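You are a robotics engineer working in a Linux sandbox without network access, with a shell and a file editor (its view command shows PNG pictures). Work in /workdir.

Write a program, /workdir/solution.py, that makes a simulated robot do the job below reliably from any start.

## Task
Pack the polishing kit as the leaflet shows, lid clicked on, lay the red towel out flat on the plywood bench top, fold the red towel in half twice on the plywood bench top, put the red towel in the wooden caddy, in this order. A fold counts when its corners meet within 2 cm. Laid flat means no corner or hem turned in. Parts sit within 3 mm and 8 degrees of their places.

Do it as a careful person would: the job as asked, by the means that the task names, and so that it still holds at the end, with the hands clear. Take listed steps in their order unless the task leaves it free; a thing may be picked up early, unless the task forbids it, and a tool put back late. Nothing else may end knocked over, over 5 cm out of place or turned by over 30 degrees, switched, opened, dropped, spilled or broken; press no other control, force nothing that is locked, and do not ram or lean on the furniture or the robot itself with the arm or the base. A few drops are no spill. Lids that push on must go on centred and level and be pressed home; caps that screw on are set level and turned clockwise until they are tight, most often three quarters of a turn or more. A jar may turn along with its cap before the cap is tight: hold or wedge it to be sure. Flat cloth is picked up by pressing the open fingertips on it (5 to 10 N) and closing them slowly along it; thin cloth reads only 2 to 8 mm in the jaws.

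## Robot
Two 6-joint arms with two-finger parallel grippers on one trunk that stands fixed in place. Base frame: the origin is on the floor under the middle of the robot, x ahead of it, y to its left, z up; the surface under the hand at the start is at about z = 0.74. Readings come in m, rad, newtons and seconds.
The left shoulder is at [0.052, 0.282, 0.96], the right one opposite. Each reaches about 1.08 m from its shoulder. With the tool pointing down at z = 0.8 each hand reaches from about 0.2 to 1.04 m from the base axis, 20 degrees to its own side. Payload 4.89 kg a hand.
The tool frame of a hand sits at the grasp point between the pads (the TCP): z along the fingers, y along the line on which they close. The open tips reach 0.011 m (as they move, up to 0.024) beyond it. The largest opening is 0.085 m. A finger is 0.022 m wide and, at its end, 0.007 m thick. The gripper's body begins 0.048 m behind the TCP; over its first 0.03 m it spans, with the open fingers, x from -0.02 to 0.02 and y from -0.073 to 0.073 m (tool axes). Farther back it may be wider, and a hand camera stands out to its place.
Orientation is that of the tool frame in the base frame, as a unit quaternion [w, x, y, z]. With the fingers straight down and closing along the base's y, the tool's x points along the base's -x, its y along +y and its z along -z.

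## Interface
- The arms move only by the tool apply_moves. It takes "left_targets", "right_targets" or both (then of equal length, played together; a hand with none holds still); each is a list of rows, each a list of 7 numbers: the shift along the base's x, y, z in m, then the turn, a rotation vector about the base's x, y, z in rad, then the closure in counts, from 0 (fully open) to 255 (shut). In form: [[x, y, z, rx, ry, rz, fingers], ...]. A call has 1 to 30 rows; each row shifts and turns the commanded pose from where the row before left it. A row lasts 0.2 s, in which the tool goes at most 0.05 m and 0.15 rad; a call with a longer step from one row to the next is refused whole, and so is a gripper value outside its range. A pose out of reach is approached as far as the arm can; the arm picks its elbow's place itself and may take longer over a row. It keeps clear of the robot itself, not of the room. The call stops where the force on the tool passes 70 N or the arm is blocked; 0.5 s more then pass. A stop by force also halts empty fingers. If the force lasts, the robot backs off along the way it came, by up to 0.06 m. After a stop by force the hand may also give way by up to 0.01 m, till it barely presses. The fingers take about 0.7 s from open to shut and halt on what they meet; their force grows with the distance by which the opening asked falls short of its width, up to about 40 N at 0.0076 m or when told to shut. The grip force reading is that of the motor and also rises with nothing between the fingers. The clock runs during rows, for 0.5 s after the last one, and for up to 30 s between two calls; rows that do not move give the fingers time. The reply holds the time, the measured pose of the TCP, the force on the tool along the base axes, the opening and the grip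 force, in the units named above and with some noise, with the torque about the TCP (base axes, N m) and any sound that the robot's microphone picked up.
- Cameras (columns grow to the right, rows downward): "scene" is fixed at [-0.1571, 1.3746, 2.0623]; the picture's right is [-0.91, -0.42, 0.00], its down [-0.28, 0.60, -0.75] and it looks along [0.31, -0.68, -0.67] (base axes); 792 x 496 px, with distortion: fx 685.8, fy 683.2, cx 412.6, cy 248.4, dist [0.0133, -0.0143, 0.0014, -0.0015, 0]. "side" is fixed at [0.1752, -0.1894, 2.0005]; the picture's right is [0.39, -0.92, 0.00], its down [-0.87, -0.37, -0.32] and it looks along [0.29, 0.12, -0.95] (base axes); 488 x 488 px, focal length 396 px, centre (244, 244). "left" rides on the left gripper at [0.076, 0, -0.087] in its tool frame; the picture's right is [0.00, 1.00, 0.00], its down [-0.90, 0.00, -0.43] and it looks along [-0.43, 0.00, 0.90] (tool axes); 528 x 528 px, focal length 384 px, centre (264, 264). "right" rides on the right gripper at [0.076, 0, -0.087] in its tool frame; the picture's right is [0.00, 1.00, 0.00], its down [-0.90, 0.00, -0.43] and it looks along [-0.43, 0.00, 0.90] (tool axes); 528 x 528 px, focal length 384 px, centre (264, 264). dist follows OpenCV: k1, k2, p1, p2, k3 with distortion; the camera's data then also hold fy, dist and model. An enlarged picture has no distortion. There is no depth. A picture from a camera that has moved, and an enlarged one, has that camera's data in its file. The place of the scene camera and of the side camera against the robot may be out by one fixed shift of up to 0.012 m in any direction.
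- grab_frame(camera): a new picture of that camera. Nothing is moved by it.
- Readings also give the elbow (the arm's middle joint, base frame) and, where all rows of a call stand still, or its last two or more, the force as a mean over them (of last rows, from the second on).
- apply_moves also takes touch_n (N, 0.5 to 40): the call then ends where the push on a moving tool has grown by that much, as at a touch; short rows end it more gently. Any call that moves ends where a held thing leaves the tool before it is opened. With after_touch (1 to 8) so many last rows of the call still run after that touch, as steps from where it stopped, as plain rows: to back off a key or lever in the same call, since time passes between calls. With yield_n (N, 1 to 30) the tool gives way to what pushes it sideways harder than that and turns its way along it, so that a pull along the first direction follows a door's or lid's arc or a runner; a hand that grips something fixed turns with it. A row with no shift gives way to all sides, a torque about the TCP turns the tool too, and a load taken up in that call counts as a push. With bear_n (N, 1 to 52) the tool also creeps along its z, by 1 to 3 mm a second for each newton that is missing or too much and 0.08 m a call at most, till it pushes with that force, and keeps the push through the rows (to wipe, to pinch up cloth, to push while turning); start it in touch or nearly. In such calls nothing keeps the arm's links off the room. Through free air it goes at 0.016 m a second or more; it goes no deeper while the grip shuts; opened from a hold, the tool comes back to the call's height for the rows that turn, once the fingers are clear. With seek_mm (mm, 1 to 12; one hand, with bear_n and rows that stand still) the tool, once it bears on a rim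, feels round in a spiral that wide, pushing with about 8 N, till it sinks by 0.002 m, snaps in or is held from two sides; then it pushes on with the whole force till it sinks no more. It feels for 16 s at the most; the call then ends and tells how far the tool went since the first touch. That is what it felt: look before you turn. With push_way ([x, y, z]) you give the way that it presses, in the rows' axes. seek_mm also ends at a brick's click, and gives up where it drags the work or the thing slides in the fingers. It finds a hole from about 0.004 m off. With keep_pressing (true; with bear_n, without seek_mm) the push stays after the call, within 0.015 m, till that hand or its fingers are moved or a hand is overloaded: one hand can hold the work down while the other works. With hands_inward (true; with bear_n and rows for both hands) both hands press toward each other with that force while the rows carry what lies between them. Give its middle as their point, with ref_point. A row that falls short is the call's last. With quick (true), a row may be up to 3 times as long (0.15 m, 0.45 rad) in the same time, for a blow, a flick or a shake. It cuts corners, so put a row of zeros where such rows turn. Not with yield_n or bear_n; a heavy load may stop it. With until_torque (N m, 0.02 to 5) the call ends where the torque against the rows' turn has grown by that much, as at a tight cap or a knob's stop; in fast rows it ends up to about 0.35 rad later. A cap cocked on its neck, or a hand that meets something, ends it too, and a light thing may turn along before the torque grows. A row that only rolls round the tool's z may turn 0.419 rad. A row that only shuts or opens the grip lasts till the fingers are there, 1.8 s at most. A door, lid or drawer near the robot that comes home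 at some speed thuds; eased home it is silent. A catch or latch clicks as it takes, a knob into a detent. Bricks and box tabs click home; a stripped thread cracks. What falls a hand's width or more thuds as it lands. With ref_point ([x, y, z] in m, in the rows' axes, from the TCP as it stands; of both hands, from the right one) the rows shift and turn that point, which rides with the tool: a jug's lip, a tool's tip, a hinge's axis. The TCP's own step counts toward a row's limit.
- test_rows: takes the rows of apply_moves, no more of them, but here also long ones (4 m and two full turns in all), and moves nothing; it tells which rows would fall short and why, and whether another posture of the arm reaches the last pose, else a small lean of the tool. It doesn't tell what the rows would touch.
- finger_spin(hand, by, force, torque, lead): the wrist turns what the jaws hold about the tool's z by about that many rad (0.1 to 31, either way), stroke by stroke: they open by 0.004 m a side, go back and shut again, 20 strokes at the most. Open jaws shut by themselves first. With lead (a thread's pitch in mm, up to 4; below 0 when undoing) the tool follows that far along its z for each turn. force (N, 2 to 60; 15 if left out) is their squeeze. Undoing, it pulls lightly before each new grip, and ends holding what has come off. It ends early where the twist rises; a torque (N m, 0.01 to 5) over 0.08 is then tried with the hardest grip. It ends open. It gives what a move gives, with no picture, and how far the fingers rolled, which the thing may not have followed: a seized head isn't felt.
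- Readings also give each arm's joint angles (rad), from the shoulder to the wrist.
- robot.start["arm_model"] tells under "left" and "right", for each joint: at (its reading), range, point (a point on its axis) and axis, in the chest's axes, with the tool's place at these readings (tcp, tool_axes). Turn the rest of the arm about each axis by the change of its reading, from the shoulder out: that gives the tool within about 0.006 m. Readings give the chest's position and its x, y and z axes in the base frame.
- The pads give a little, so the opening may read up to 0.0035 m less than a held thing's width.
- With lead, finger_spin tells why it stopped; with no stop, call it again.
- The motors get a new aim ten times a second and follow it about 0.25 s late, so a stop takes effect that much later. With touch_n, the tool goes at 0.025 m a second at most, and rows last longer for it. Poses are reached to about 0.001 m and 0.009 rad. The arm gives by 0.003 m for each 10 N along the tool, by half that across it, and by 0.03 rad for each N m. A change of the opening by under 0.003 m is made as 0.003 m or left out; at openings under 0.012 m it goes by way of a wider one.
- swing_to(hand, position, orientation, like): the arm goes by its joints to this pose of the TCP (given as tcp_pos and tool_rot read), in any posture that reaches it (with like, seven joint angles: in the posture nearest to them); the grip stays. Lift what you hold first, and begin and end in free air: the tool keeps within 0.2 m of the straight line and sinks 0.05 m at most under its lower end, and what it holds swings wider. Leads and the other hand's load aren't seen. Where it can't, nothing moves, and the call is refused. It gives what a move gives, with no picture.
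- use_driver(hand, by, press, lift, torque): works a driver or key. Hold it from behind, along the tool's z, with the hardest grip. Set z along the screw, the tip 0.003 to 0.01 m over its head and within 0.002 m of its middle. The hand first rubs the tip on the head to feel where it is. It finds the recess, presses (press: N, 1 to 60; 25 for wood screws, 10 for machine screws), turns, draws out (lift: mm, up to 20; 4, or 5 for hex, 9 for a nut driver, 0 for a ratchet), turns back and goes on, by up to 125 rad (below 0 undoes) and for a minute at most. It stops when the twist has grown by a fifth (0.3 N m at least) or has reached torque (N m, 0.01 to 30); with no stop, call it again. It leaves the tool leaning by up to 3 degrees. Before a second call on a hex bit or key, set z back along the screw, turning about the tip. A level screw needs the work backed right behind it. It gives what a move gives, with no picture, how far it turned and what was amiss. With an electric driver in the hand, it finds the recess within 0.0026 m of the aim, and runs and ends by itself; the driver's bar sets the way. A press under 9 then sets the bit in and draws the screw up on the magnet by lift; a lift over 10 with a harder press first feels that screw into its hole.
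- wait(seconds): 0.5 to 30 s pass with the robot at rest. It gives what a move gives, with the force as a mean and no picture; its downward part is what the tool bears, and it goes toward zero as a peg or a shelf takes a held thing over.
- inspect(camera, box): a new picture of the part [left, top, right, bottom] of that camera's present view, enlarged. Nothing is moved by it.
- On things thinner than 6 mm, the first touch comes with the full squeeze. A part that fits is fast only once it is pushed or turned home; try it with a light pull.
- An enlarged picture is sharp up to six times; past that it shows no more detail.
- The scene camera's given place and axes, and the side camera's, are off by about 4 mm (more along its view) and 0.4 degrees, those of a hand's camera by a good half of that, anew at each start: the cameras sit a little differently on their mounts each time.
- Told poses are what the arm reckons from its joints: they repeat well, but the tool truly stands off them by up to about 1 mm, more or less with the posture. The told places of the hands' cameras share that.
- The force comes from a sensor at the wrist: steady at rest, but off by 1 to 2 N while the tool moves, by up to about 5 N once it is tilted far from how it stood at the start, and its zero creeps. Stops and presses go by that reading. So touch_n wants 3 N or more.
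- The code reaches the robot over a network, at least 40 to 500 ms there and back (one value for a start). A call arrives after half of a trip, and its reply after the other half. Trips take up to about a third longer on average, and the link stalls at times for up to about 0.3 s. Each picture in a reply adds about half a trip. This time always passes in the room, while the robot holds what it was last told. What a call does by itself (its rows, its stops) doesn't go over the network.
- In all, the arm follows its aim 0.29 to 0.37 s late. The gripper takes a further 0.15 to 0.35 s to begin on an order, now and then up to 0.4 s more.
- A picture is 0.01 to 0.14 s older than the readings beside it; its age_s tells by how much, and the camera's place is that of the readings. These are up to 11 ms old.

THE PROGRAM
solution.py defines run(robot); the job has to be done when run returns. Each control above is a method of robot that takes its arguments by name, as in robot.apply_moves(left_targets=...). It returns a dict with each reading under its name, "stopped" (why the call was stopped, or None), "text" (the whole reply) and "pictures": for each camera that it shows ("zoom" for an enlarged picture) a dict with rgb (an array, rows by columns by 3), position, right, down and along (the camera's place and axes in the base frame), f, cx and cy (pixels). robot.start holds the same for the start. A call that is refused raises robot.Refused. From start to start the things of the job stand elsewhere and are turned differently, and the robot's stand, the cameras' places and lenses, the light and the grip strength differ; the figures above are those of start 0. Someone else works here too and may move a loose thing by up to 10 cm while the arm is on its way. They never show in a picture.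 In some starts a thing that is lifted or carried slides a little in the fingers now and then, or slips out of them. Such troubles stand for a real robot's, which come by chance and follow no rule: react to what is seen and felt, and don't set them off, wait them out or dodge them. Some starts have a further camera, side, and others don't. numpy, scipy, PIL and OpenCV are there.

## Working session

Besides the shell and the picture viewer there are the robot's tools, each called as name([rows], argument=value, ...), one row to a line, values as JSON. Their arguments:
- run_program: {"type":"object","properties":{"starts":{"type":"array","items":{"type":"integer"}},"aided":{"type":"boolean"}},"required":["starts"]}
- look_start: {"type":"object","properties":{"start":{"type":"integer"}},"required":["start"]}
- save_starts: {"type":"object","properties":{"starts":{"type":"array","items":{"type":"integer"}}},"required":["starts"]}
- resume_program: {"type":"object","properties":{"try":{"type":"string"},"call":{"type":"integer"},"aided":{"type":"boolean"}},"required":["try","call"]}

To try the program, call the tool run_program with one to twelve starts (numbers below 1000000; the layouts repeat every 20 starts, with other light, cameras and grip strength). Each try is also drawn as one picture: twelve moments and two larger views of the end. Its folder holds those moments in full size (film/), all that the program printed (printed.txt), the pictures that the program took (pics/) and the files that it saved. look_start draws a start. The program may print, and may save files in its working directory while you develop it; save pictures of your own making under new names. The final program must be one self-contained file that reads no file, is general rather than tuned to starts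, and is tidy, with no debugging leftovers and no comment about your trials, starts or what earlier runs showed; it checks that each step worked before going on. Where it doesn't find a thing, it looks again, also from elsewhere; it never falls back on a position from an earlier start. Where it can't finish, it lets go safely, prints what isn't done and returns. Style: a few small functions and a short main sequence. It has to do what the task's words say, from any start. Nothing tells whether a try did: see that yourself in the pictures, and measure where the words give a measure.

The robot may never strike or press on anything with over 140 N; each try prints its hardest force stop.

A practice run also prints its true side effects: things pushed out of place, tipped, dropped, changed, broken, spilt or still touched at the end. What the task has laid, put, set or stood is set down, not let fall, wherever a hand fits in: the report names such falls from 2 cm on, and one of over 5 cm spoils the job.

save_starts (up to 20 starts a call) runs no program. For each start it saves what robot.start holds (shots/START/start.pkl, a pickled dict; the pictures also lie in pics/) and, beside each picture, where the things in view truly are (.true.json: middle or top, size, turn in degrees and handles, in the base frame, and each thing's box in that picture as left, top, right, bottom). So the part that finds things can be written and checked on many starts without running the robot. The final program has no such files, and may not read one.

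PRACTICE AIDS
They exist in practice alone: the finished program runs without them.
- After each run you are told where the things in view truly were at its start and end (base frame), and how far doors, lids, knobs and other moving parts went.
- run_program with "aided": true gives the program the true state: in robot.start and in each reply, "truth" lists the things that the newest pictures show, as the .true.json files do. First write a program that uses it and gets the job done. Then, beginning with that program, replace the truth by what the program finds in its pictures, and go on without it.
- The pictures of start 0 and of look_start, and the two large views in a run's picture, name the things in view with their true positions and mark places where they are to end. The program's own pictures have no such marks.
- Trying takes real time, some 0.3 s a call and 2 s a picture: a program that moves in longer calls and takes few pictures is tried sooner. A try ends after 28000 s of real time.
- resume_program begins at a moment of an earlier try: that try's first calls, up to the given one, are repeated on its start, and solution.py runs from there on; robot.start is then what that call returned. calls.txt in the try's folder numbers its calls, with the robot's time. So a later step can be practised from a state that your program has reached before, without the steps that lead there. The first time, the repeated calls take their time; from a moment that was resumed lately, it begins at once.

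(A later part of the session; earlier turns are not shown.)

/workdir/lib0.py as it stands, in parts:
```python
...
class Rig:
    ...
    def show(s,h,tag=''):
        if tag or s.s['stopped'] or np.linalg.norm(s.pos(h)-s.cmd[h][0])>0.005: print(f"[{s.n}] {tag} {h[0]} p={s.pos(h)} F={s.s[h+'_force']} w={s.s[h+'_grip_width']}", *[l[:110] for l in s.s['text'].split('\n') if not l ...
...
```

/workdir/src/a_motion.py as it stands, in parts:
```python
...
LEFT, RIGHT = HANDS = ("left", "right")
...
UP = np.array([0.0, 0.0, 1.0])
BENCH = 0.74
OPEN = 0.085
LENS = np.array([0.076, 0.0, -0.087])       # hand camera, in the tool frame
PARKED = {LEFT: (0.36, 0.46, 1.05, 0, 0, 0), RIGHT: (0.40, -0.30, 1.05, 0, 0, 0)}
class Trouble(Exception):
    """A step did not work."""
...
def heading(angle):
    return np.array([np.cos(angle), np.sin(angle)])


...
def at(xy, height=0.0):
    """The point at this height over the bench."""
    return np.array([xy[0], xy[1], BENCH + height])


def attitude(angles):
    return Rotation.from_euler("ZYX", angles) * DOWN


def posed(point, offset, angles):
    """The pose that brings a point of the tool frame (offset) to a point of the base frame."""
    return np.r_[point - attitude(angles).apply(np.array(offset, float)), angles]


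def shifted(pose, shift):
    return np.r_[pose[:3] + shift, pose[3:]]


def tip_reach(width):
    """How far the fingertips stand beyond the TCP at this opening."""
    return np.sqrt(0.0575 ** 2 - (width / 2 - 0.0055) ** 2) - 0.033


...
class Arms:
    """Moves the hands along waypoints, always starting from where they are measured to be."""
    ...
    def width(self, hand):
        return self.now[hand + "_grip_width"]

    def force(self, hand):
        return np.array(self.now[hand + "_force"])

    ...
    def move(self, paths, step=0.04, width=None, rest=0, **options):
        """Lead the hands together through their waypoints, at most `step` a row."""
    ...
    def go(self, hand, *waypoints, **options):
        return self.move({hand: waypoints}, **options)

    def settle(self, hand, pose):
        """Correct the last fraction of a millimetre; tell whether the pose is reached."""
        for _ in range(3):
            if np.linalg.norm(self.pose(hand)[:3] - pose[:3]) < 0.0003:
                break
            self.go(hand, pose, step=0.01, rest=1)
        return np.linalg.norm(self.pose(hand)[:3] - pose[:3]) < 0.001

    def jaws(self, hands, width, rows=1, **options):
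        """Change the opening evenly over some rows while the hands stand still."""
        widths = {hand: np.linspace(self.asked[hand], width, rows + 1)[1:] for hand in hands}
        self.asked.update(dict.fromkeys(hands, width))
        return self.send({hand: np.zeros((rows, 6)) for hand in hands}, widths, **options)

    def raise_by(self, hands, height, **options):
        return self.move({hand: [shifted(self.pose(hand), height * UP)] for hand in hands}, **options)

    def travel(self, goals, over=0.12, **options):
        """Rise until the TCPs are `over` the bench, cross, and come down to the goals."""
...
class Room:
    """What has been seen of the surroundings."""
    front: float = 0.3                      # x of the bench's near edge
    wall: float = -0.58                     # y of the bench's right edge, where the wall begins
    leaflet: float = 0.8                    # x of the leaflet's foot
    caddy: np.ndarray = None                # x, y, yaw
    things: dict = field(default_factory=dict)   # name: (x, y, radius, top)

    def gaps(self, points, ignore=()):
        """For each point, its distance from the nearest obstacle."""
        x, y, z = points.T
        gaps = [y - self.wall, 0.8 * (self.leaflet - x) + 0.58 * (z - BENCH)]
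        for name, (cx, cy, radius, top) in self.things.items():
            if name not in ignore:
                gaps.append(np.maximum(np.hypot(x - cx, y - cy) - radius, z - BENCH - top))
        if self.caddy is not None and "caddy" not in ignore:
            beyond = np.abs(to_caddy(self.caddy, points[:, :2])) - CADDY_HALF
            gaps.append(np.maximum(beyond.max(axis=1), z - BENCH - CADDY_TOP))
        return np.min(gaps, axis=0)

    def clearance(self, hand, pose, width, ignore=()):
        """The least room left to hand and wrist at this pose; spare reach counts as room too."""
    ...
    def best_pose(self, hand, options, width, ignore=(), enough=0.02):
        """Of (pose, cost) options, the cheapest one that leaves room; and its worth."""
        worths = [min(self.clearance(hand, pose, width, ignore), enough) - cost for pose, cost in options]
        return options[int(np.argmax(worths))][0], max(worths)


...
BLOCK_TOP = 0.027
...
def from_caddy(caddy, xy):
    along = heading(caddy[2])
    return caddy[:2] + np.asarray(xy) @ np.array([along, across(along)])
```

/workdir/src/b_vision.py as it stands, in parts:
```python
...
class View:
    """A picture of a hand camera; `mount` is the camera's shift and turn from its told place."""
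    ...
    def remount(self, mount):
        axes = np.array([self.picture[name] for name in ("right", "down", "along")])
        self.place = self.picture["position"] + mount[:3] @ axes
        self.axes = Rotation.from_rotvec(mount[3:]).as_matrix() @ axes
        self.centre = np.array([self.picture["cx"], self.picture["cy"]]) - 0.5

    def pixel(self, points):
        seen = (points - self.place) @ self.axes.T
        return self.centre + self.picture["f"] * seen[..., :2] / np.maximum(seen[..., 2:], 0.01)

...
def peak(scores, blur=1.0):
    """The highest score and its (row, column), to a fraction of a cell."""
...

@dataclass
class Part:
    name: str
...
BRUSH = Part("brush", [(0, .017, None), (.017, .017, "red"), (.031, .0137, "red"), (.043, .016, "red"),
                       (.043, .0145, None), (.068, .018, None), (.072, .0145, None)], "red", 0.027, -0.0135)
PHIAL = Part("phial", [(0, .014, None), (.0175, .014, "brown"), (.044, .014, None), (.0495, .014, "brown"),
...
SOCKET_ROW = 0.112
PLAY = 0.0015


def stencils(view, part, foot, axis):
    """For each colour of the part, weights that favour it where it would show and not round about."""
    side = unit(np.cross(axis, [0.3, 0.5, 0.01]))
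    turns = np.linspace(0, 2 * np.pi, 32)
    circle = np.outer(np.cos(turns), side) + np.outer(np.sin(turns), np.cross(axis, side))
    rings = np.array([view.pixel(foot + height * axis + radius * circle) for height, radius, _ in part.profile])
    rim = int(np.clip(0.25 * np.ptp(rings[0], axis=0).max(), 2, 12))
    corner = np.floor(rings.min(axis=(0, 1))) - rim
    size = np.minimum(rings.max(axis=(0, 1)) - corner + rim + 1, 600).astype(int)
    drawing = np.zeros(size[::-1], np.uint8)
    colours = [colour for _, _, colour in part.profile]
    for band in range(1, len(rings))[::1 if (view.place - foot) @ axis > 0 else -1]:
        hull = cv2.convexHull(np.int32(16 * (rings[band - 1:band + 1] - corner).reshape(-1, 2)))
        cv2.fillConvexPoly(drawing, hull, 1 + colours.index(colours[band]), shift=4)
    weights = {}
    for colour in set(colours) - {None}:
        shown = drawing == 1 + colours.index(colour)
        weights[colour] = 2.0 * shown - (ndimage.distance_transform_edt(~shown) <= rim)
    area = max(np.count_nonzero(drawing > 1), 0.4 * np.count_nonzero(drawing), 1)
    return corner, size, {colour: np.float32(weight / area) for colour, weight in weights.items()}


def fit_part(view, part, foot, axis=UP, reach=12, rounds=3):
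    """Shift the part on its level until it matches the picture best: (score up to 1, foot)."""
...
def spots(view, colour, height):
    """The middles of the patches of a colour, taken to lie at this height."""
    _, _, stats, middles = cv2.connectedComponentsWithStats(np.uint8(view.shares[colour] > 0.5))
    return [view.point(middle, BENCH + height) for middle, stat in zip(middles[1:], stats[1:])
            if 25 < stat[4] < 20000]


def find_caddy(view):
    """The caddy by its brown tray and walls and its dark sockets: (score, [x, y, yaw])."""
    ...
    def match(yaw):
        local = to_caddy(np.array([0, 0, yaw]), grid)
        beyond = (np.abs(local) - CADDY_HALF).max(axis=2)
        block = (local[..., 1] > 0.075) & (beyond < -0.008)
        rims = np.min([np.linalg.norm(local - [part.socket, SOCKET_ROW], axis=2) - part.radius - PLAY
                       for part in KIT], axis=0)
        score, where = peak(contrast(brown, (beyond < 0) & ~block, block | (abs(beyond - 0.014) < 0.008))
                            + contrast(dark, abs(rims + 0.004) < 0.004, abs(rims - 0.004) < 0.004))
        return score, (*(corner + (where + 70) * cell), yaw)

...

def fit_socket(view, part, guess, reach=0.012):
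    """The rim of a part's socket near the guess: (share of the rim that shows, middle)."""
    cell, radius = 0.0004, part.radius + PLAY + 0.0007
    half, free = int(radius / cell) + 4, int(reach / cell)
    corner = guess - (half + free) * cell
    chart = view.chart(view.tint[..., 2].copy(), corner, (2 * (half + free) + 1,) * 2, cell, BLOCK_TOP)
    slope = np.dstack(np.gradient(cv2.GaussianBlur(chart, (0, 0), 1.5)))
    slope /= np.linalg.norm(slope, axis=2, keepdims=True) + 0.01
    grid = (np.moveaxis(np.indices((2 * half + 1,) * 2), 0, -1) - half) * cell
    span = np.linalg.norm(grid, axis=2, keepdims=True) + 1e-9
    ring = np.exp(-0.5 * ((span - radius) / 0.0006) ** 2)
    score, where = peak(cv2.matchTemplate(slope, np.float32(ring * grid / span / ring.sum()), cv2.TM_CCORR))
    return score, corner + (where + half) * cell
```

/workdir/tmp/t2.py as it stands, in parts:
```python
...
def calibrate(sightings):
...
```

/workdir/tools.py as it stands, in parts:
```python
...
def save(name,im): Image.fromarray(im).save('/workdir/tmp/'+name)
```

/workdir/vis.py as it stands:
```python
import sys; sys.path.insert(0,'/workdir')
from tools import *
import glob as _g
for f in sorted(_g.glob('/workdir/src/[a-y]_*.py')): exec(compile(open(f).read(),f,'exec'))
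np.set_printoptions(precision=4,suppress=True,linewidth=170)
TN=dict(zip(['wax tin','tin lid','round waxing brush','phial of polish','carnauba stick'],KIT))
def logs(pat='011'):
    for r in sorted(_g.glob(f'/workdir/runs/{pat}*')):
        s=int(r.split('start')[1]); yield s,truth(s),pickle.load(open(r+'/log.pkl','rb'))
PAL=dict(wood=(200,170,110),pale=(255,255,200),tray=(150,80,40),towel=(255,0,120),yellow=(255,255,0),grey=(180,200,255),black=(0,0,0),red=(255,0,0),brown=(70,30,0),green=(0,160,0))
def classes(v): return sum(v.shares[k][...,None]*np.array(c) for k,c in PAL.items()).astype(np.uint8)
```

View /workdir/tmp/s.png

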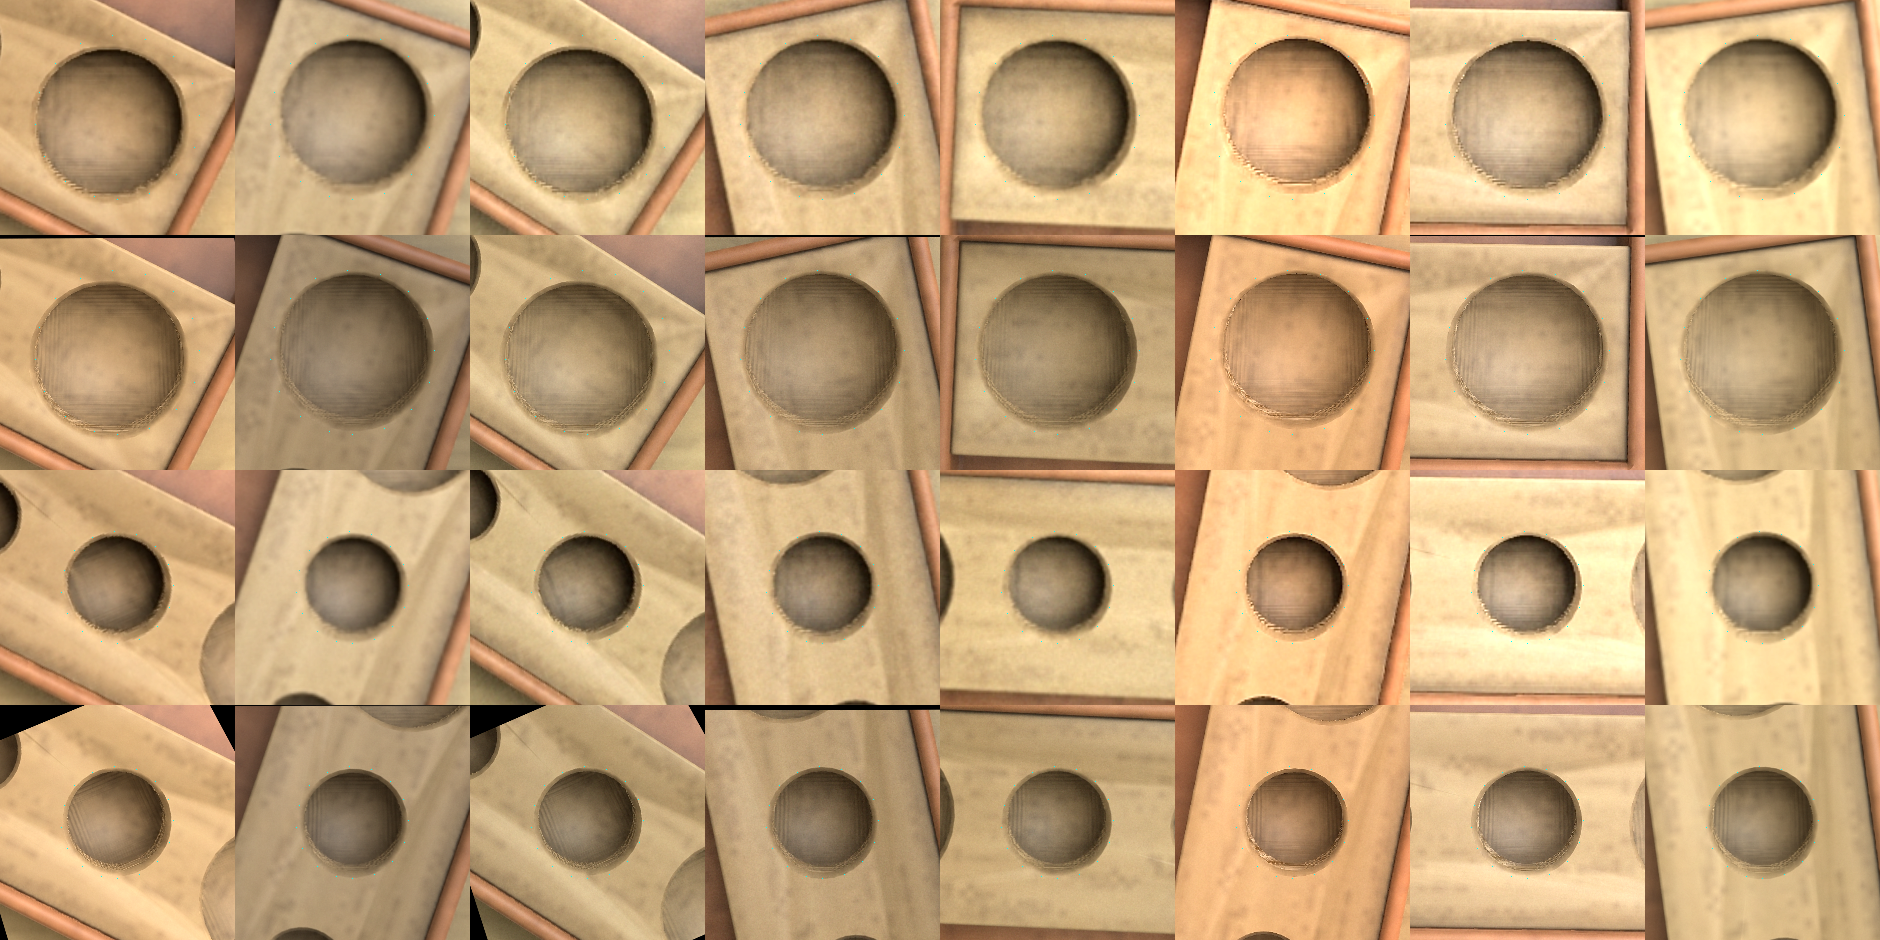

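```bash
cd /workdir && cat > tmp/t3.py <<'E'
exec(open('tmp/t2.py').read().split('E={}')[0])
def fs(view, radius, guess, reach=0.006,cell=0.0002,blur=1.2,soft=0.004,w=0.0003):
    half, free = int(radius / cell) + 6, int(reach / cell)
    corner = guess - (half + free) * cell
    chart = view.chart(view.tint[..., 2].copy(), corner, (2 * (half + free) + 1,) * 2, cell, BLOCK_TOP)
    slope = np.dstack(np.gradient(cv2.GaussianBlur(chart, (0, 0), blur)))
    slope /= np.linalg.norm(slope, axis=2, keepdims=True) + soft
    grid = (np.moveaxis(np.indices((2 * half + 1,) * 2), 0, -1) - half) * cell
    span = np.linalg.norm(grid, axis=2, keepdims=True) + 1e-9
    ring = np.exp(-0.5 * ((span - radius) / w) ** 2)
    score, where = peak(cv2.matchTemplate(slope, np.float32(ring * grid / span / ring.sum()), cv2.TM_CCORR))
    return score, corner + (where + half) * cell
R=np.arange(-0.001,0.0026,0.00025); S={}; Er={}; ims=[]
for s,T,L in list(logs()):
    cad=T['wooden caddy']; C=np.array([*cad['centre'][:2],np.radians(cad['yaw'])])
    V={k:View(L[k]) for k in ['wax tin 0','wax tin 1','wax tin 2','o1','o2']}; Sg=[]
    for v in V.values():
        sc,f=fit_part(v,TIN,at(T['wax tin']['centre'])); m=f+UP*TIN.height
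        if sc>.7: Sg.append((0,v,v.pixel(m),m[2]))
    m=calibrate(Sg)
    for i,p in enumerate([TIN,BRUSH,PHIAL,STICK]):
      for z in ('','_z'):
        v=View(L[f'socket {i}{z}'],m); g=from_caddy(C,[p.socket,SOCKET_ROW])
        r=[fs(v,p.radius+d,g) for d in R]; S.setdefault((i,z),[]).append([a for a,b in r]); Er.setdefault((i,z),[]).append([(b-g)*1000 for a,b in r])
      if s in (14,7) and i in(0,3):
        im=v.chart(v.picture['rgb'],r[8][1]-0.035,(468,468),0.07/467,BLOCK_TOP); im=np.clip(im*1.6,0,255).astype(np.uint8)
        for a in np.arange(0,6.28,0.2): q=(233.5+heading(a)*(p.radius+R[8])/(0.07/467)).round().astype(int); im[q[0],q[1]]=(0,255,255)
        ims.append(im)
save('s.png',np.hstack(ims))
print(R*1000)
for k in S: print(k,np.mean(S[k],0).round(2)); e=np.array(Er[k]); print('     rms',np.sqrt((e**2).sum(2).mean(0)).round(2))
E
./py tmp/t3.py
```

```text
[-1.   -0.75 -0.5  -0.25  0.    0.25  0.5   0.75  1.    1.25  1.5   1.75  2.    2.25  2.5 ]
(0, '') [0.81 0.84 0.85 0.84 0.83 0.84 0.84 0.84 0.82 0.79 0.73 0.65 0.56 0.49 0.46]
     rms [1.73 1.69 1.87 2.02 1.8  1.2  1.05 1.01 1.01 1.04 1.08 1.14 1.6  2.33 3.53]
(0, '_z') [0.57 0.59 0.6  0.64 0.72 0.79 0.84 0.86 0.85 0.81 0.72 0.62 0.53 0.47 0.44]
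     rms [2.57 2.71 2.35 1.67 1.32 1.13 1.06 1.02 1.02 1.03 1.07 1.01 1.55 1.54 2.4 ]
(1, '') [0.82 0.89 0.91 0.92 0.91 0.89 0.88 0.88 0.87 0.86 0.83 0.78 0.7  0.6  0.51]
     rms [2.   2.02 2.09 2.19 2.1  2.08 1.69 1.27 1.06 1.08 1.11 1.12 1.16 1.28 1.35]
(1, '_z') [0.7  0.79 0.81 0.78 0.77 0.81 0.85 0.88 0.88 0.87 0.84 0.76 0.64 0.52 0.46]
     rms [2.38 2.53 2.68 2.53 2.05 1.23 1.03 0.96 0.95 1.07 1.09 1.14 1.23 1.67 1.83]
(2, '') [0.77 0.88 0.92 0.93 0.93 0.92 0.9  0.89 0.88 0.86 0.83 0.78 0.71 0.62 0.53]
     rms [1.77 1.77 1.77 1.82 1.86 1.83 1.66 1.35 0.97 0.94 0.95 0.93 1.06 1.51 2.34]
(2, '_z') [0.6  0.75 0.83 0.84 0.83 0.83 0.87 0.89 0.89 0.88 0.84 0.76 0.65 0.56 0.51]
     rms [2.03 2.11 2.23 2.33 2.12 1.19 0.99 0.92 0.96 1.01 0.98 0.95 1.32 1.9  2.11]
(3, '') [0.67 0.83 0.91 0.94 0.94 0.93 0.92 0.9  0.88 0.86 0.83 0.79 0.72 0.62 0.54]
     rms [1.47 1.44 1.43 1.48 1.56 1.63 1.64 1.37 1.15 1.01 0.93 0.88 0.9  0.97 1.76]
(3, '_z') [0.5  0.65 0.78 0.84 0.85 0.86 0.88 0.88 0.88 0.88 0.86 0.79 0.68 0.54 0.48]
     rms [2.17 1.75 1.8  1.91 1.8  1.32 1.05 1.06 1.1  0.97 0.93 0.91 0.91 1.39 2.56]
```

View /workdir/tmp/s.png

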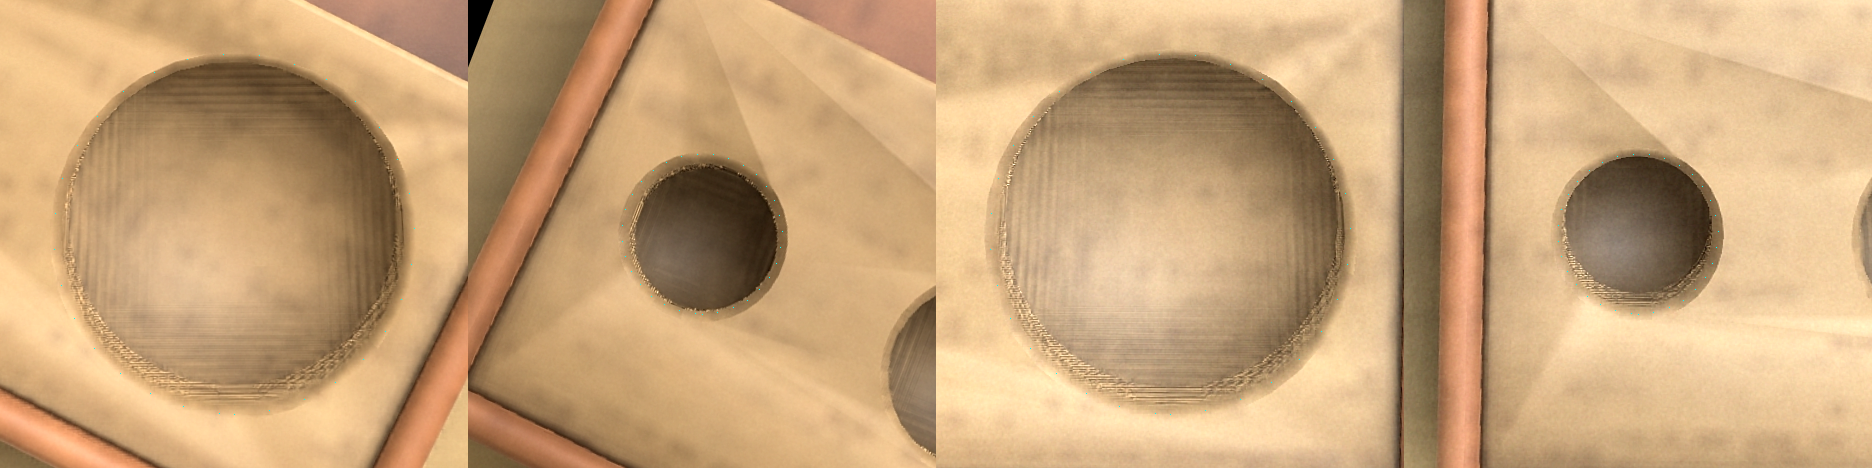

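```bash
cd /workdir && python - <<'E'
s=open('src/b_vision.py').read()
a=s.index("def fit_socket")
s=s[:a]+'''def fit_socket(view, part, guess, reach=0.012):
    """The rim of a part's socket near the guess: (share of the rim that shows, middle)."""
    cell, radius = 0.0002, part.radius + CHAMFER
    half, free = int(radius / cell) + 6, int(reach / cell)
    corner = guess - (half + free) * cell
    chart = view.chart(view.tint[..., 2].copy(), corner, (2 * (half + free) + 1,) * 2, cell, BLOCK_TOP)
    slope = np.dstack(np.gradient(cv2.GaussianBlur(chart, (0, 0), 1.2)))
    slope /= np.linalg.norm(slope, axis=2, keepdims=True) + 0.004
    grid = (np.moveaxis(np.indices((2 * half + 1,) * 2), 0, -1) - half) * cell
    span = np.linalg.norm(grid, axis=2, keepdims=True) + 1e-9
    ring = np.exp(-0.5 * ((span - radius) / 0.0003) ** 2)
    score, where = peak(cv2.matchTemplate(slope, np.float32(ring * grid / span / ring.sum()), cv2.TM_CCORR))
    return score, corner + (where + half) * cell


def find_edges(view, room):
    """Note the bench's near and right edges and the leaflet's foot, as far as they show."""
    cell, corner, size = 0.004, np.array([0.2, -0.9]), (240, 280)
    seen = view.chart(np.ones(view.tint.shape[:2], np.float32), corner, size, cell) > 0.99
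    grey = view.chart(view.shares["grey"] + view.shares["black"], corner, size, cell) > 0.5
    top = ndimage.binary_opening(seen & ~grey, iterations=3)
    pieces, _ = ndimage.label(top)
    top = ndimage.binary_fill_holes(pieces == np.bincount(pieces[top]).argmax())
    near, right = top.argmax(axis=0), top.argmax(axis=1)
    room.front = corner[0] + cell * np.percentile(near[top.any(axis=0)], 40)
    first = int((room.front - corner[0]) / cell)
    room.wall = corner[1] + cell * np.percentile(right[first + 5:first + 50], 60)
    paper = view.chart(view.shares["grey"], corner, size, cell)[first + 80:first + 135, 100:200] > 0.5
    rows = np.flatnonzero(paper.mean(axis=1) > 0.25)
    room.leaflet = corner[0] + cell * (first + 80 + (rows[0] if len(rows) else 35))


def calibrate(sightings):
    """The camera mounting that brings together the sightings (view, pixel, z) of one point."""
    def errors(guess):
        misses = [guess[:6] / [0.0025, 0.0025, 0.003, 0.004, 0.004, 0.004]]
        for view, pixel, z in sightings:
            view.remount(guess[:6])
            point = view.point(pixel, z)
            misses.append((point[:2] - guess[6:]) / (0.003 * np.linalg.norm(point - view.place)))
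        return np.concatenate(misses)

    view, pixel, z = sightings[-1]
    return least_squares(errors, np.r_[np.zeros(6), view.point(pixel, z)[:2]], x_scale=0.001).x[:6]


'''
s=s.replace("PLAY = 0.0015","CHAMFER = 0.00125").replace("- part.radius - PLAY","- part.radius - CHAMFER")
s=s.replace('''(.043, .0145, None), (.068, .018, None), (.072, .0145, None)], "red"''','''(.043, .0145, None), (.068, .018, None), (.072, .0145, None)], "red"''')
open('src/b_vision.py','w').write(s)
E
cat > tmp/t4.py <<'E'
from vis import *
for s,T,L in logs():
    b=T['plywood bench top_top']; out=''
    for k in ('o0','o1'):
        r=Room(); find_edges(View(L[k]),r); out+=f" | {r.front-(b['top'][0]-.34):.3f} {r.wall-(b['top'][1]-.595):.3f} {r.leaflet-(b['top'][0]-.34):.3f}"
    print(s,b['top'],b.get('yaw'),out, [ (k,v.get('centre'),v.get('size'),v.get('yaw')) for k,v in T.items() if 'leaf' in k])
print(T.keys())
E
./py tmp/t4.py; cat runs/011_start14/calls.txt | head -12
```

```text
14 [0.69, 0.015, 0.74] -90.0  | -0.006 -0.004 0.450 | -0.006 -0.006 0.450 []
24 [0.84, 0.015, 0.74] -90.0  | -0.012 -0.008 0.456 | -0.008 -0.008 0.460 []
36 [0.69, 0.015, 0.74] -90.0  | -0.006 -0.008 0.450 | -0.006 -0.008 0.450 []
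43 [0.84, 0.015, 0.74] -90.0  | -0.012 -0.008 0.460 | -0.008 -0.008 0.456 []
5 [0.89, -0.135, 0.74] -90.0  | -0.014 0.028 0.442 | -0.010 0.090 0.446 []
52 [0.84, -0.035, 0.74] -90.0  | -0.012 -0.006 0.464 | -0.008 -0.006 0.464 []
7 [0.84, 0.015, 0.74] -90.0  | -0.016 -0.008 0.456 | -0.008 -0.012 0.456 []
9 [0.89, -0.085, 0.74] -90.0  | -0.014 -0.012 0.490 | -0.006 0.042 0.486 []
dict_keys(['wooden caddy', 'wax tin', 'round waxing brush', 'phial of polish', 'carnauba stick', 'tin lid', 'red towel', 'plywood bench top_top', 'wooden caddy_top'])
1 0.2 s inspect
2 0.7 s inspect
3 1.2 s inspect
4 1.7 s inspect
5 2.2 s inspect
6 5.2 s apply_moves
7 5.5 s grab_frame
8 7.0 s apply_moves
9 7.3 s grab_frame
10 10.2 s apply_moves
11 10.6 s grab_frame
12 14.5 s apply_moves
```

```bash
cd /workdir && python - <<'E'
s=open('src/b_vision.py').read()
s=s.replace("room.front = corner[0] + cell * np.percentile(near[top.any(axis=0)], 40)","room.front = corner[0] + cell * (2 + np.percentile(near[top.any(axis=0)], 40))")
s=s.replace("room.wall = corner[1] + cell * np.percentile(right[first + 5:first + 50], 60)","room.wall = corner[1] + cell * (2 + np.percentile(right[first + 5:first + 50], 60))")
a=s.index("@dataclass\nclass Part"); b=s.index("def stencils")
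s=s[:a]+'''@dataclass(eq=False)
class Part:
    name: str
    profile: list           # (height, radius, colour of the band below), from the foot up
    key: str                # the colour that gives it away
    sure: float             # the match from which on it counts as found
    grip: float             # height of the fingertips over its foot when it is held
    socket: float           # its socket's place along the caddy

    def __post_init__(self):
        self.radius, self.height = self.profile[0][1], self.profile[-1][0]


TIN = Part("wax tin", [(0, .026, None), (.02, .026, "green"), (.03, .026, None), (.03, .0245, None),
                       (.03, 0, "yellow")], "yellow", 0.55, 0.020, -0.0765)
LID = Part("tin lid", [(0, .028, None), (.01, .028, None), (.01, .0275, None), (.01, 0, "grey")],
           "grey", 0.55, 0.002, -0.0765)
BRUSH = Part("brush", [(0, .017, None), (.017, .017, "red"), (.031, .0137, "red"), (.043, .016, "red"),
                       (.043, .0145, None), (.068, .018, None), (.072, .0145, None)], "red", 0.25, 0.026, -0.0135)
PHIAL = Part("phial", [(0, .014, None), (.0175, .014, "brown"), (.044, .014, None), (.0495, .014, "brown"),
                       (.058, .0095, "brown"), (.072, .0095, "black")], "black", 0.3, 0.026, 0.0415)
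STICK = Part("wax stick", [(0, .011, None), (.05, .011, "yellow")], "yellow", 0.55, 0.026, 0.0895)
KIT = [TIN, LID, BRUSH, PHIAL, STICK]
SOCKET_ROW = 0.112
SOCKET_FLOOR = 0.012
CHAMFER = 0.00125


'''+s[b:]
open('src/b_vision.py','w').write(s)
s=open('src/a_motion.py').read()
s=s.replace("things: dict = field(default_factory=dict)   # name: (x, y, radius, top)","feet: dict = field(default_factory=dict)     # where each part of the kit stands")
s=s.replace('''        for name, (cx, cy, radius, top) in self.things.items():
            if name not in ignore:
                gaps.append(np.maximum(np.hypot(x - cx, y - cy) - radius, z - BENCH - top))
''','''        for part, foot in self.feet.items():
            if part not in ignore:
                gaps.append(np.maximum(np.hypot(x - foot[0], y - foot[1]) - part.radius, z - foot[2] - part.height))
''')
open('src/a_motion.py','w').write(s)
E
cat > src/c_kit.py <<'E'
class Job:
    """The robot and all that it has found out."""

    def __init__(self, robot):
        self.robot, self.arms, self.room = robot, Arms(robot), Room()
        self.mounts = {hand: np.zeros(6) for hand in HANDS}
        self.packed = []

    def look(self, hand=RIGHT):
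        return View(self.robot.grab_frame(camera=hand)["pictures"][hand], self.mounts[hand])

    def look_from(self, pose, over=0.13):
        self.arms.travel({RIGHT: pose}, over, rest=2)
        return self.look()


def in_sight(view, point):
    column, row = view.pixel(point)
    return 25 < column < 503 and 15 < row < (430 if abs(column - 264) < 70 else 300)


def notice_parts(job, view):
    """Note where this picture shows the loose parts, and forget those that have left their place."""
    room = job.room
    for part in (part for part in KIT if part not in job.packed):
        guesses = [spot for spot in spots(view, part.key, 0.6 * part.height) if in_sight(view, spot)
                   and room.front < spot[0] < room.leaflet + 0.02 and spot[1] > room.wall]
        fits = [fit_part(view, part, at(spot)) for spot in guesses]
        fits = [(score, foot) for score, foot in fits if score > part.sure and
                (part is not STICK or np.linalg.norm(foot - room.feet.get(TIN, 0)) > 0.033)]
        if fits:
            room.feet[part] = max(fits, key=lambda fit: fit[0])[1]


def survey(job):
    """Look over the bench from several places until the caddy and all loose parts are found."""
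    room, views = job.room, []
    room.caddy, room.feet = None, {part: room.feet[part] for part in job.packed}
    for ahead, y, z, yaw in [(0.15, -0.3, 1.2, 0), (0.1, 0, 1.17, 0), (0.22, -0.18, 1.15, 0.7),
                             (0.04, -0.35, 1.15, 0), (0.1, 0.08, 1.08, 0.6)]:
        views.append(job.look_from((room.front + ahead, y, z, yaw, -0.05, 0)))
        if room.caddy is None:
            score, caddy = find_caddy(views[-1])
            room.caddy = caddy if score > 0.65 else None
        notice_parts(job, views[-1])
        if room.caddy is not None and len(room.feet) == len(KIT):
            return views
    raise Trouble("cannot see the " + ("caddy" if room.caddy is None else
                                       ", ".join(part.name for part in KIT if part not in room.feet)))


def holding(part, foot, angles):
    """The pose that holds the part with its foot at this point."""
    tips = foot + (part.grip + 0.011 * abs(np.sin(angles[1]))) * UP
    return posed(tips, (0, 0, tip_reach(2 * part.radius)), angles)


def seat_of(job, part):
    """Where the part's foot is to end."""
    middle = from_caddy(job.room.caddy, [part.socket, SOCKET_ROW])
    return at(middle, SOCKET_FLOOR + (TIN.height + 0.001 - LID.height) * (part is LID))


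def plan_grasp(job, part):
    """Angles of the hand for taking the part and for seating it, with one lean for both."""
    plans = []
    for lean in np.arange(-0.7, 0.71, 0.1):
        stages = []
        for foot, spare, ignore in [(job.room.feet[part], 0.016, [part]), (seat_of(job, part), 0.008, [part, TIN, "caddy"])]:
            options = [(holding(part, foot, (yaw, lean, 0)), 0.002 * abs(yaw)) for yaw in np.arange(-2.2, 2.21, 0.2)]
            stages.append(job.room.best_pose(RIGHT, options, 2 * part.radius + spare, ignore))
        (take, first), (put, second) = stages
        plans.append((min(first, second) + 0.2 * (first + second) - 0.025 * abs(lean), take[3:], put[3:]))
    return max(plans, key=lambda plan: plan[0])[1:]


def hover(part, foot, angles):
    return shifted(holding(part, foot, angles), 0.09 * UP)


def calibrate_camera(job):
    """Look at the tin with the hand turned several ways, to learn how the camera really sits."""
    for _ in range(3):
        views, foot = survey(job), job.room.feet[TIN]
        for yaw in (-1.6, 1.6, 0):
            options = [(posed(foot, (0.02, 0, 0.14), (turn, lean, 0)), 0.03 * abs(lean) + 0.004 * abs(turn - yaw))
                       for turn in np.arange(-2.2, 2.21, 0.2) for lean in np.arange(-0.6, 0.61, 0.1)]
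            views.append(job.look_from(job.room.best_pose(RIGHT, options, OPEN)[0]))
        fits = [(view, *fit_part(view, TIN, foot)) for view in views]
        tops = [(view, place + TIN.height * UP) for view, score, place in fits if score > 0.7]
        if all(score > 0.7 for _, score, _ in fits[-3:]) and np.ptp([top for _, top in tops], axis=0).max() < 0.015:
            job.mounts[RIGHT] = calibrate([(view, view.pixel(top), top[2]) for view, top in tops])
            return
    raise Trouble("the tin does not stay in one place")


def take_part(job, part):
    """Grip and lift the part; give the angles at which to seat it."""
    arms, room = job.arms, job.room
    arms.asked[RIGHT] = OPEN
    for _ in range(4):
        before = dict(room.feet)
        angles, seating = plan_grasp(job, part)
        view = job.look_from(hover(part, room.feet.pop(part), angles))
        notice_parts(job, view)
        if part not in room.feet:
            survey(job)
        elif max(np.linalg.norm(room.feet[other] - before[other]) for other in before) < 0.012:
            break
    pose = holding(part, room.feet[part], angles)
    arms.go(RIGHT, shifted(pose, 0.085 * UP), shifted(pose, 0.06 * UP), width=2 * part.radius + 0.016)
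    if not (arms.go(RIGHT, pose, step=0.01, touch_n=5) and arms.settle(RIGHT, pose)):
        raise Trouble(f"the way down to the {part.name} is blocked")
    arms.jaws([RIGHT], 2 * part.radius - 0.003, rows=3)
    arms.jaws([RIGHT], 2 * part.radius - 0.016, rows=3)
    del room.feet[part]
    if abs(arms.width(RIGHT) - 2 * part.radius + 0.002) > 0.005 or not arms.raise_by([RIGHT], 0.09, step=0.02):
        raise Trouble(f"the {part.name} is not in the hand")
    return seating


def sight_seat(job, part, angles):
    """With the part in hand, look at its seat from close by; give the place for its foot."""
    for _ in range(3):
        seat = seat_of(job, part)
        lens = holding(part, np.zeros(3), angles)[:3] + attitude(angles).apply(LENS)
        way = -heading(angles[0])
        aside = max(0, 2 * part.radius + 0.008 - (lens[:2] @ way - part.radius) * 0.065 / lens[2])
        view = job.look_from(holding(part, at(seat[:2] - aside * way, 0.095), angles), over=0.095 + part.grip + 0.025)
        if part is LID:
            score, foot = fit_part(view, TIN, at(seat, SOCKET_FLOOR), reach=20)
        else:
            score, foot = fit_socket(view, part, seat[:2])
        note("seat", part, score, foot[:2] - seat[:2])
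        if score > 0.65:
            job.room.caddy[:2] += foot[:2] - seat[:2]
            return seat_of(job, part)
        survey(job)
    raise Trouble(f"cannot see the place for the {part.name}")


def seat_part(job, part, angles):
    arms = job.arms
    seat = sight_seat(job, part, angles)
    home = holding(part, seat, angles)
    depth = 0.009 if part is LID else BLOCK_TOP - SOCKET_FLOOR
    arms.travel({RIGHT: shifted(home, (depth + 0.005) * UP)}, over=0, step=0.02, rest=1)
    arms.settle(RIGHT, shifted(home, (depth + 0.005) * UP))
    arms.go(RIGHT, shifted(home, -0.012 * UP), step=0.002, touch_n=10)
    note("down", part, arms.pose(RIGHT)[:3] - home[:3], arms.force(RIGHT))
    if arms.pose(RIGHT)[2] - home[2] > 0.004 + 0.003 * (part is LID):
        arms.jaws([RIGHT], arms.asked[RIGHT], rows=2, bear_n=12, seek_mm=4, push_way=[0, 0, -1])
        note("seek", part, arms.pose(RIGHT)[:3] - home[:3], arms.now["text"][:200])
    arms.jaws([RIGHT], 2 * part.radius + 0.008, rows=3)
    arms.raise_by([RIGHT], 0.09, step=0.02)
    job.room.feet[part] = seat
    job.packed.append(part)


def press_lid(job, angles):
    arms = job.arms
    pose = posed(job.room.feet[LID] + LID.height * UP, (0, 0, tip_reach(0.03)), angles)
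    arms.go(RIGHT, shifted(pose, 0.015 * UP), width=0.03, step=0.02, rest=1)
    arms.go(RIGHT, shifted(pose, -0.006 * UP), step=0.002, touch_n=5)
    note("touch", LID, arms.pose(RIGHT)[:3] - pose[:3], arms.force(RIGHT))
    arms.jaws([RIGHT], 0.03, rows=8, bear_n=35, push_way=[0, 0, -1])
    note("press", LID, arms.pose(RIGHT)[:3] - pose[:3], arms.now["text"][:300])
    arms.raise_by([RIGHT], 0.08, step=0.02)


def pack_kit(job):
    job.arms.move({LEFT: [PARKED[LEFT]], RIGHT: [(0.48, -0.3, 1.2, 0, 0, 0)]}, rest=1)
    find_edges(job.look(), job.room)
    calibrate_camera(job)
    for part in KIT:
        angles = take_part(job, part)
        seat_part(job, part, angles)
        if part is LID:
            press_lid(job, angles)


E
cat > devlib.py <<'E'
import pickle
np.set_printoptions(precision=4, suppress=True, linewidth=150)
def thing(truth,name,key='centre'):
    truth=truth['things'] if isinstance(truth,dict) else truth
    return next((t for t in truth if t['name']==name and key in t),None)
def fmt(a):
    if isinstance(a,Part): return a.name
    if isinstance(a,np.ndarray): return str((a*1000).round(1) if np.abs(a).max()<0.2 else a.round(2))
    if isinstance(a,float): return f'{a:.3f}'
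    return str(a)
class Spy:
    n=0
    def __init__(s,r): s.r=r; s.start=r.start; s.Refused=r.Refused
    def __getattr__(s,k):
        def f(**a):
            Spy.n+=1; o=getattr(s.r,k)(**a); Spy.last=o
            snd=[l for l in o['text'].split('\n') if any(w in l.lower() for w in ('sound','hear','click','thud'))]
            if snd or (o['stopped'] and 'touch_n' not in a): note('!',k,o['stopped'],[x[:120] for x in snd])
            return o
        return f
def note(*a): print(f'#{Spy.n}',*map(fmt,a))
E
cat > exp.py <<'E'
def run(robot):
    job=Job(Spy(robot))
    pack_kit(job)
    job.look_from((job.room.front + 0.15, -0.3, 1.15, 0, 0, 0))
E
cat > dev.sh <<'E'
#!/bin/bash
cd /workdir; cat src/[a-y]_*.py devlib.py ${1:-exp.py} > solution.py; python -m pyflakes solution.py 2>/dev/null; python -c "import ast;ast.parse(open('solution.py').read())"
E
chmod +x dev.sh; ./dev.sh
cat > tmp/t5.py <<'E'
from vis import *
import time
class J: pass
for s in range(20):
    T=truth(s); b=T['plywood bench top_top']['top']; cad=T['wooden caddy']; job=J()
    job.room=Room(b[0]-.34,b[1]-.595,b[0]+.11,np.array([*cad['centre'][:2],np.radians(cad['yaw'])]),{p:at(T[n]['centre']) for n,p in TN.items() if n in T})
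    out=''; t0=time.time()
    for p in KIT:
        if p not in job.room.feet: continue
        a,b2=plan_grasp(job,p); c1=job.room.clearance(RIGHT,holding(p,job.room.feet[p],a),2*p.radius+.016,[p]); c2=job.room.clearance(RIGHT,holding(p,seat_of(job,p),b2),2*p.radius+.008,[p,TIN,'caddy'])
        out+=f' |{a[1]:4.1f} {a[0]:4.1f} {b2[0]:4.1f} {c1*1000:3.0f} {c2*1000:3.0f}'; job.room.feet[p]=seat_of(job,p)
    print(f'{s:2d}',out,round(time.time()-t0,1))
E
./py tmp/t5.py
```

```text
 0  |-0.0  0.0  0.0  23  80 |-0.0  0.0  0.0  58  81 |-0.0  0.8  1.2  23  21 | 0.1  0.0  1.4  20  23 |-0.2  0.0 -1.6  58  14 0.6
 1  |-0.0 -0.4  0.0  23  39 |-0.0  0.8  0.0  20  53 |-0.0  0.0  0.0  85  26 |-0.0  0.0  0.0  41  23 |-0.0  0.0  0.0  91  23 0.5
 2  |-0.0  0.0  0.0  28  32 |-0.0  0.0  0.0  20  32 |-0.0  0.0  0.0  55  25 |-0.0  0.0  0.0  27  23 |-0.0  0.0  0.0 110  23 0.5
 3  |-0.0  0.0  0.0  49  65 |-0.0  0.0  0.0  20  65 |-0.0  0.0  0.0  46  23 |-0.1  0.0  0.2  30  23 |-0.0  0.0  0.0 132  20 0.5
 4  |-0.0  0.0  0.0  30  57 |-0.0  0.0  0.0  25  88 |-0.0  0.0  0.0  60  20 |-0.0  0.2  0.0  22  20 |-0.0  0.0 -0.2  95  22 0.5
 5  |-0.0  0.0  0.0  23  25 |-0.0  0.0  0.0  20  25 |-0.0 -0.4  1.2  20  20 |-0.0  0.0  1.2  70  20 |-0.0  0.0 -1.4 118  20 0.5
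 6  |-0.0  0.0  0.0  31  21 |-0.0  0.0  0.0  42  21 |-0.0  0.0  1.2  27  20 |-0.0  0.0  1.2  26  20 |-0.0  0.0 -1.4 120  20 0.5
 7  |-0.0 -0.6  0.0  20  35 |-0.0  1.2  0.0  21  47 |-0.0  0.0 -1.4  27  23 |-0.0  0.0 -1.4  41  23 |-0.0  0.0 -1.4  42  20 0.5
 8  |-0.1  0.0 -1.4  31  20 |-0.1 -0.6 -1.4  25  20 |-0.0  0.0 -1.0  66  20 |-0.0  0.0 -1.0  51  20 |-0.0  0.0 -1.2  92  22 0.5
 9  |-0.0  0.0  0.0  35  58 |-0.0  0.0  0.0  45  58 |-0.2  0.0  0.0  23  21 |-0.0  0.0  0.0  56  23 |-0.0  0.0  0.0  48  22 0.5
10  |-0.0  0.0  0.0  43  27 |-0.0 -1.0  0.0  21  27 |-0.0  0.0  0.0  27  25 |-0.0  0.0  0.0  85  23 |-0.0  0.0  0.0  99  22 0.5
11  |-0.0 -0.2  0.0  21  84 |-0.0  0.0  0.0  53 115 |-0.0  0.0 -0.4  42  25 |-0.0  0.6 -0.2  20  20 |-0.0  0.0 -0.4 142  22 0.5
12  |-0.0  0.0  0.0  39  22 |-0.0  0.0  0.0  35  24 |-0.0  0.0  0.0  59  23 |-0.0  0.2  0.0  21  23 |-0.0  0.0  0.0  98  20 0.5
13  |-0.0  0.0  0.0  23  73 |-0.0  0.0  0.0  20  75 |-0.0  0.6 -1.4  20  24 |-0.0  0.0 -1.4  26  23 |-0.0 -1.2 -1.4  20  21 0.5
14  |-0.0  0.0  0.0  63  57 |-0.0  0.0  0.0  20  57 | 0.1  0.0  1.0  81  24 |-0.3  0.0 -2.0  74  17 |-0.4  0.0 -2.0 161  10 0.5
15  |-0.0  0.0  0.0  45  92 |-0.0  0.8  0.0  25  94 |-0.0  0.0  1.2  47  25 |-0.0  0.0  1.0  40  18 |-0.2 -0.6 -1.8  24  17 0.5
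16  |-0.0  0.0  0.0  39  55 |-0.0  0.0  0.0  20  55 | 0.1  0.0  0.8  32  21 | 0.3  0.0  1.0  85  18 | 0.4  0.0  1.0  88  10 0.5
17  |-0.0  0.0  0.0  43  63 |-0.0  0.0  0.0  23  63 |-0.0 -0.2  0.0  20  20 |-0.0  0.0  0.0  90  21 |-0.0  0.0  0.2  42  22 0.5
18  |-0.0  0.0  0.0  19  75 |-0.0 -0.6  0.0  21  75 |-0.0  0.0  0.0 146  26 |-0.0  0.0  0.0  68  23 |-0.0  0.0  0.0  58  23 0.5
19  |-0.0  0.0  0.0  56  72 |-0.0  0.4  0.0  23  72 |-0.0  0.0  0.2  35  23 |-0.0  0.0  0.2  65  23 |-0.0  0.0  0.2  55  20 0.5
```

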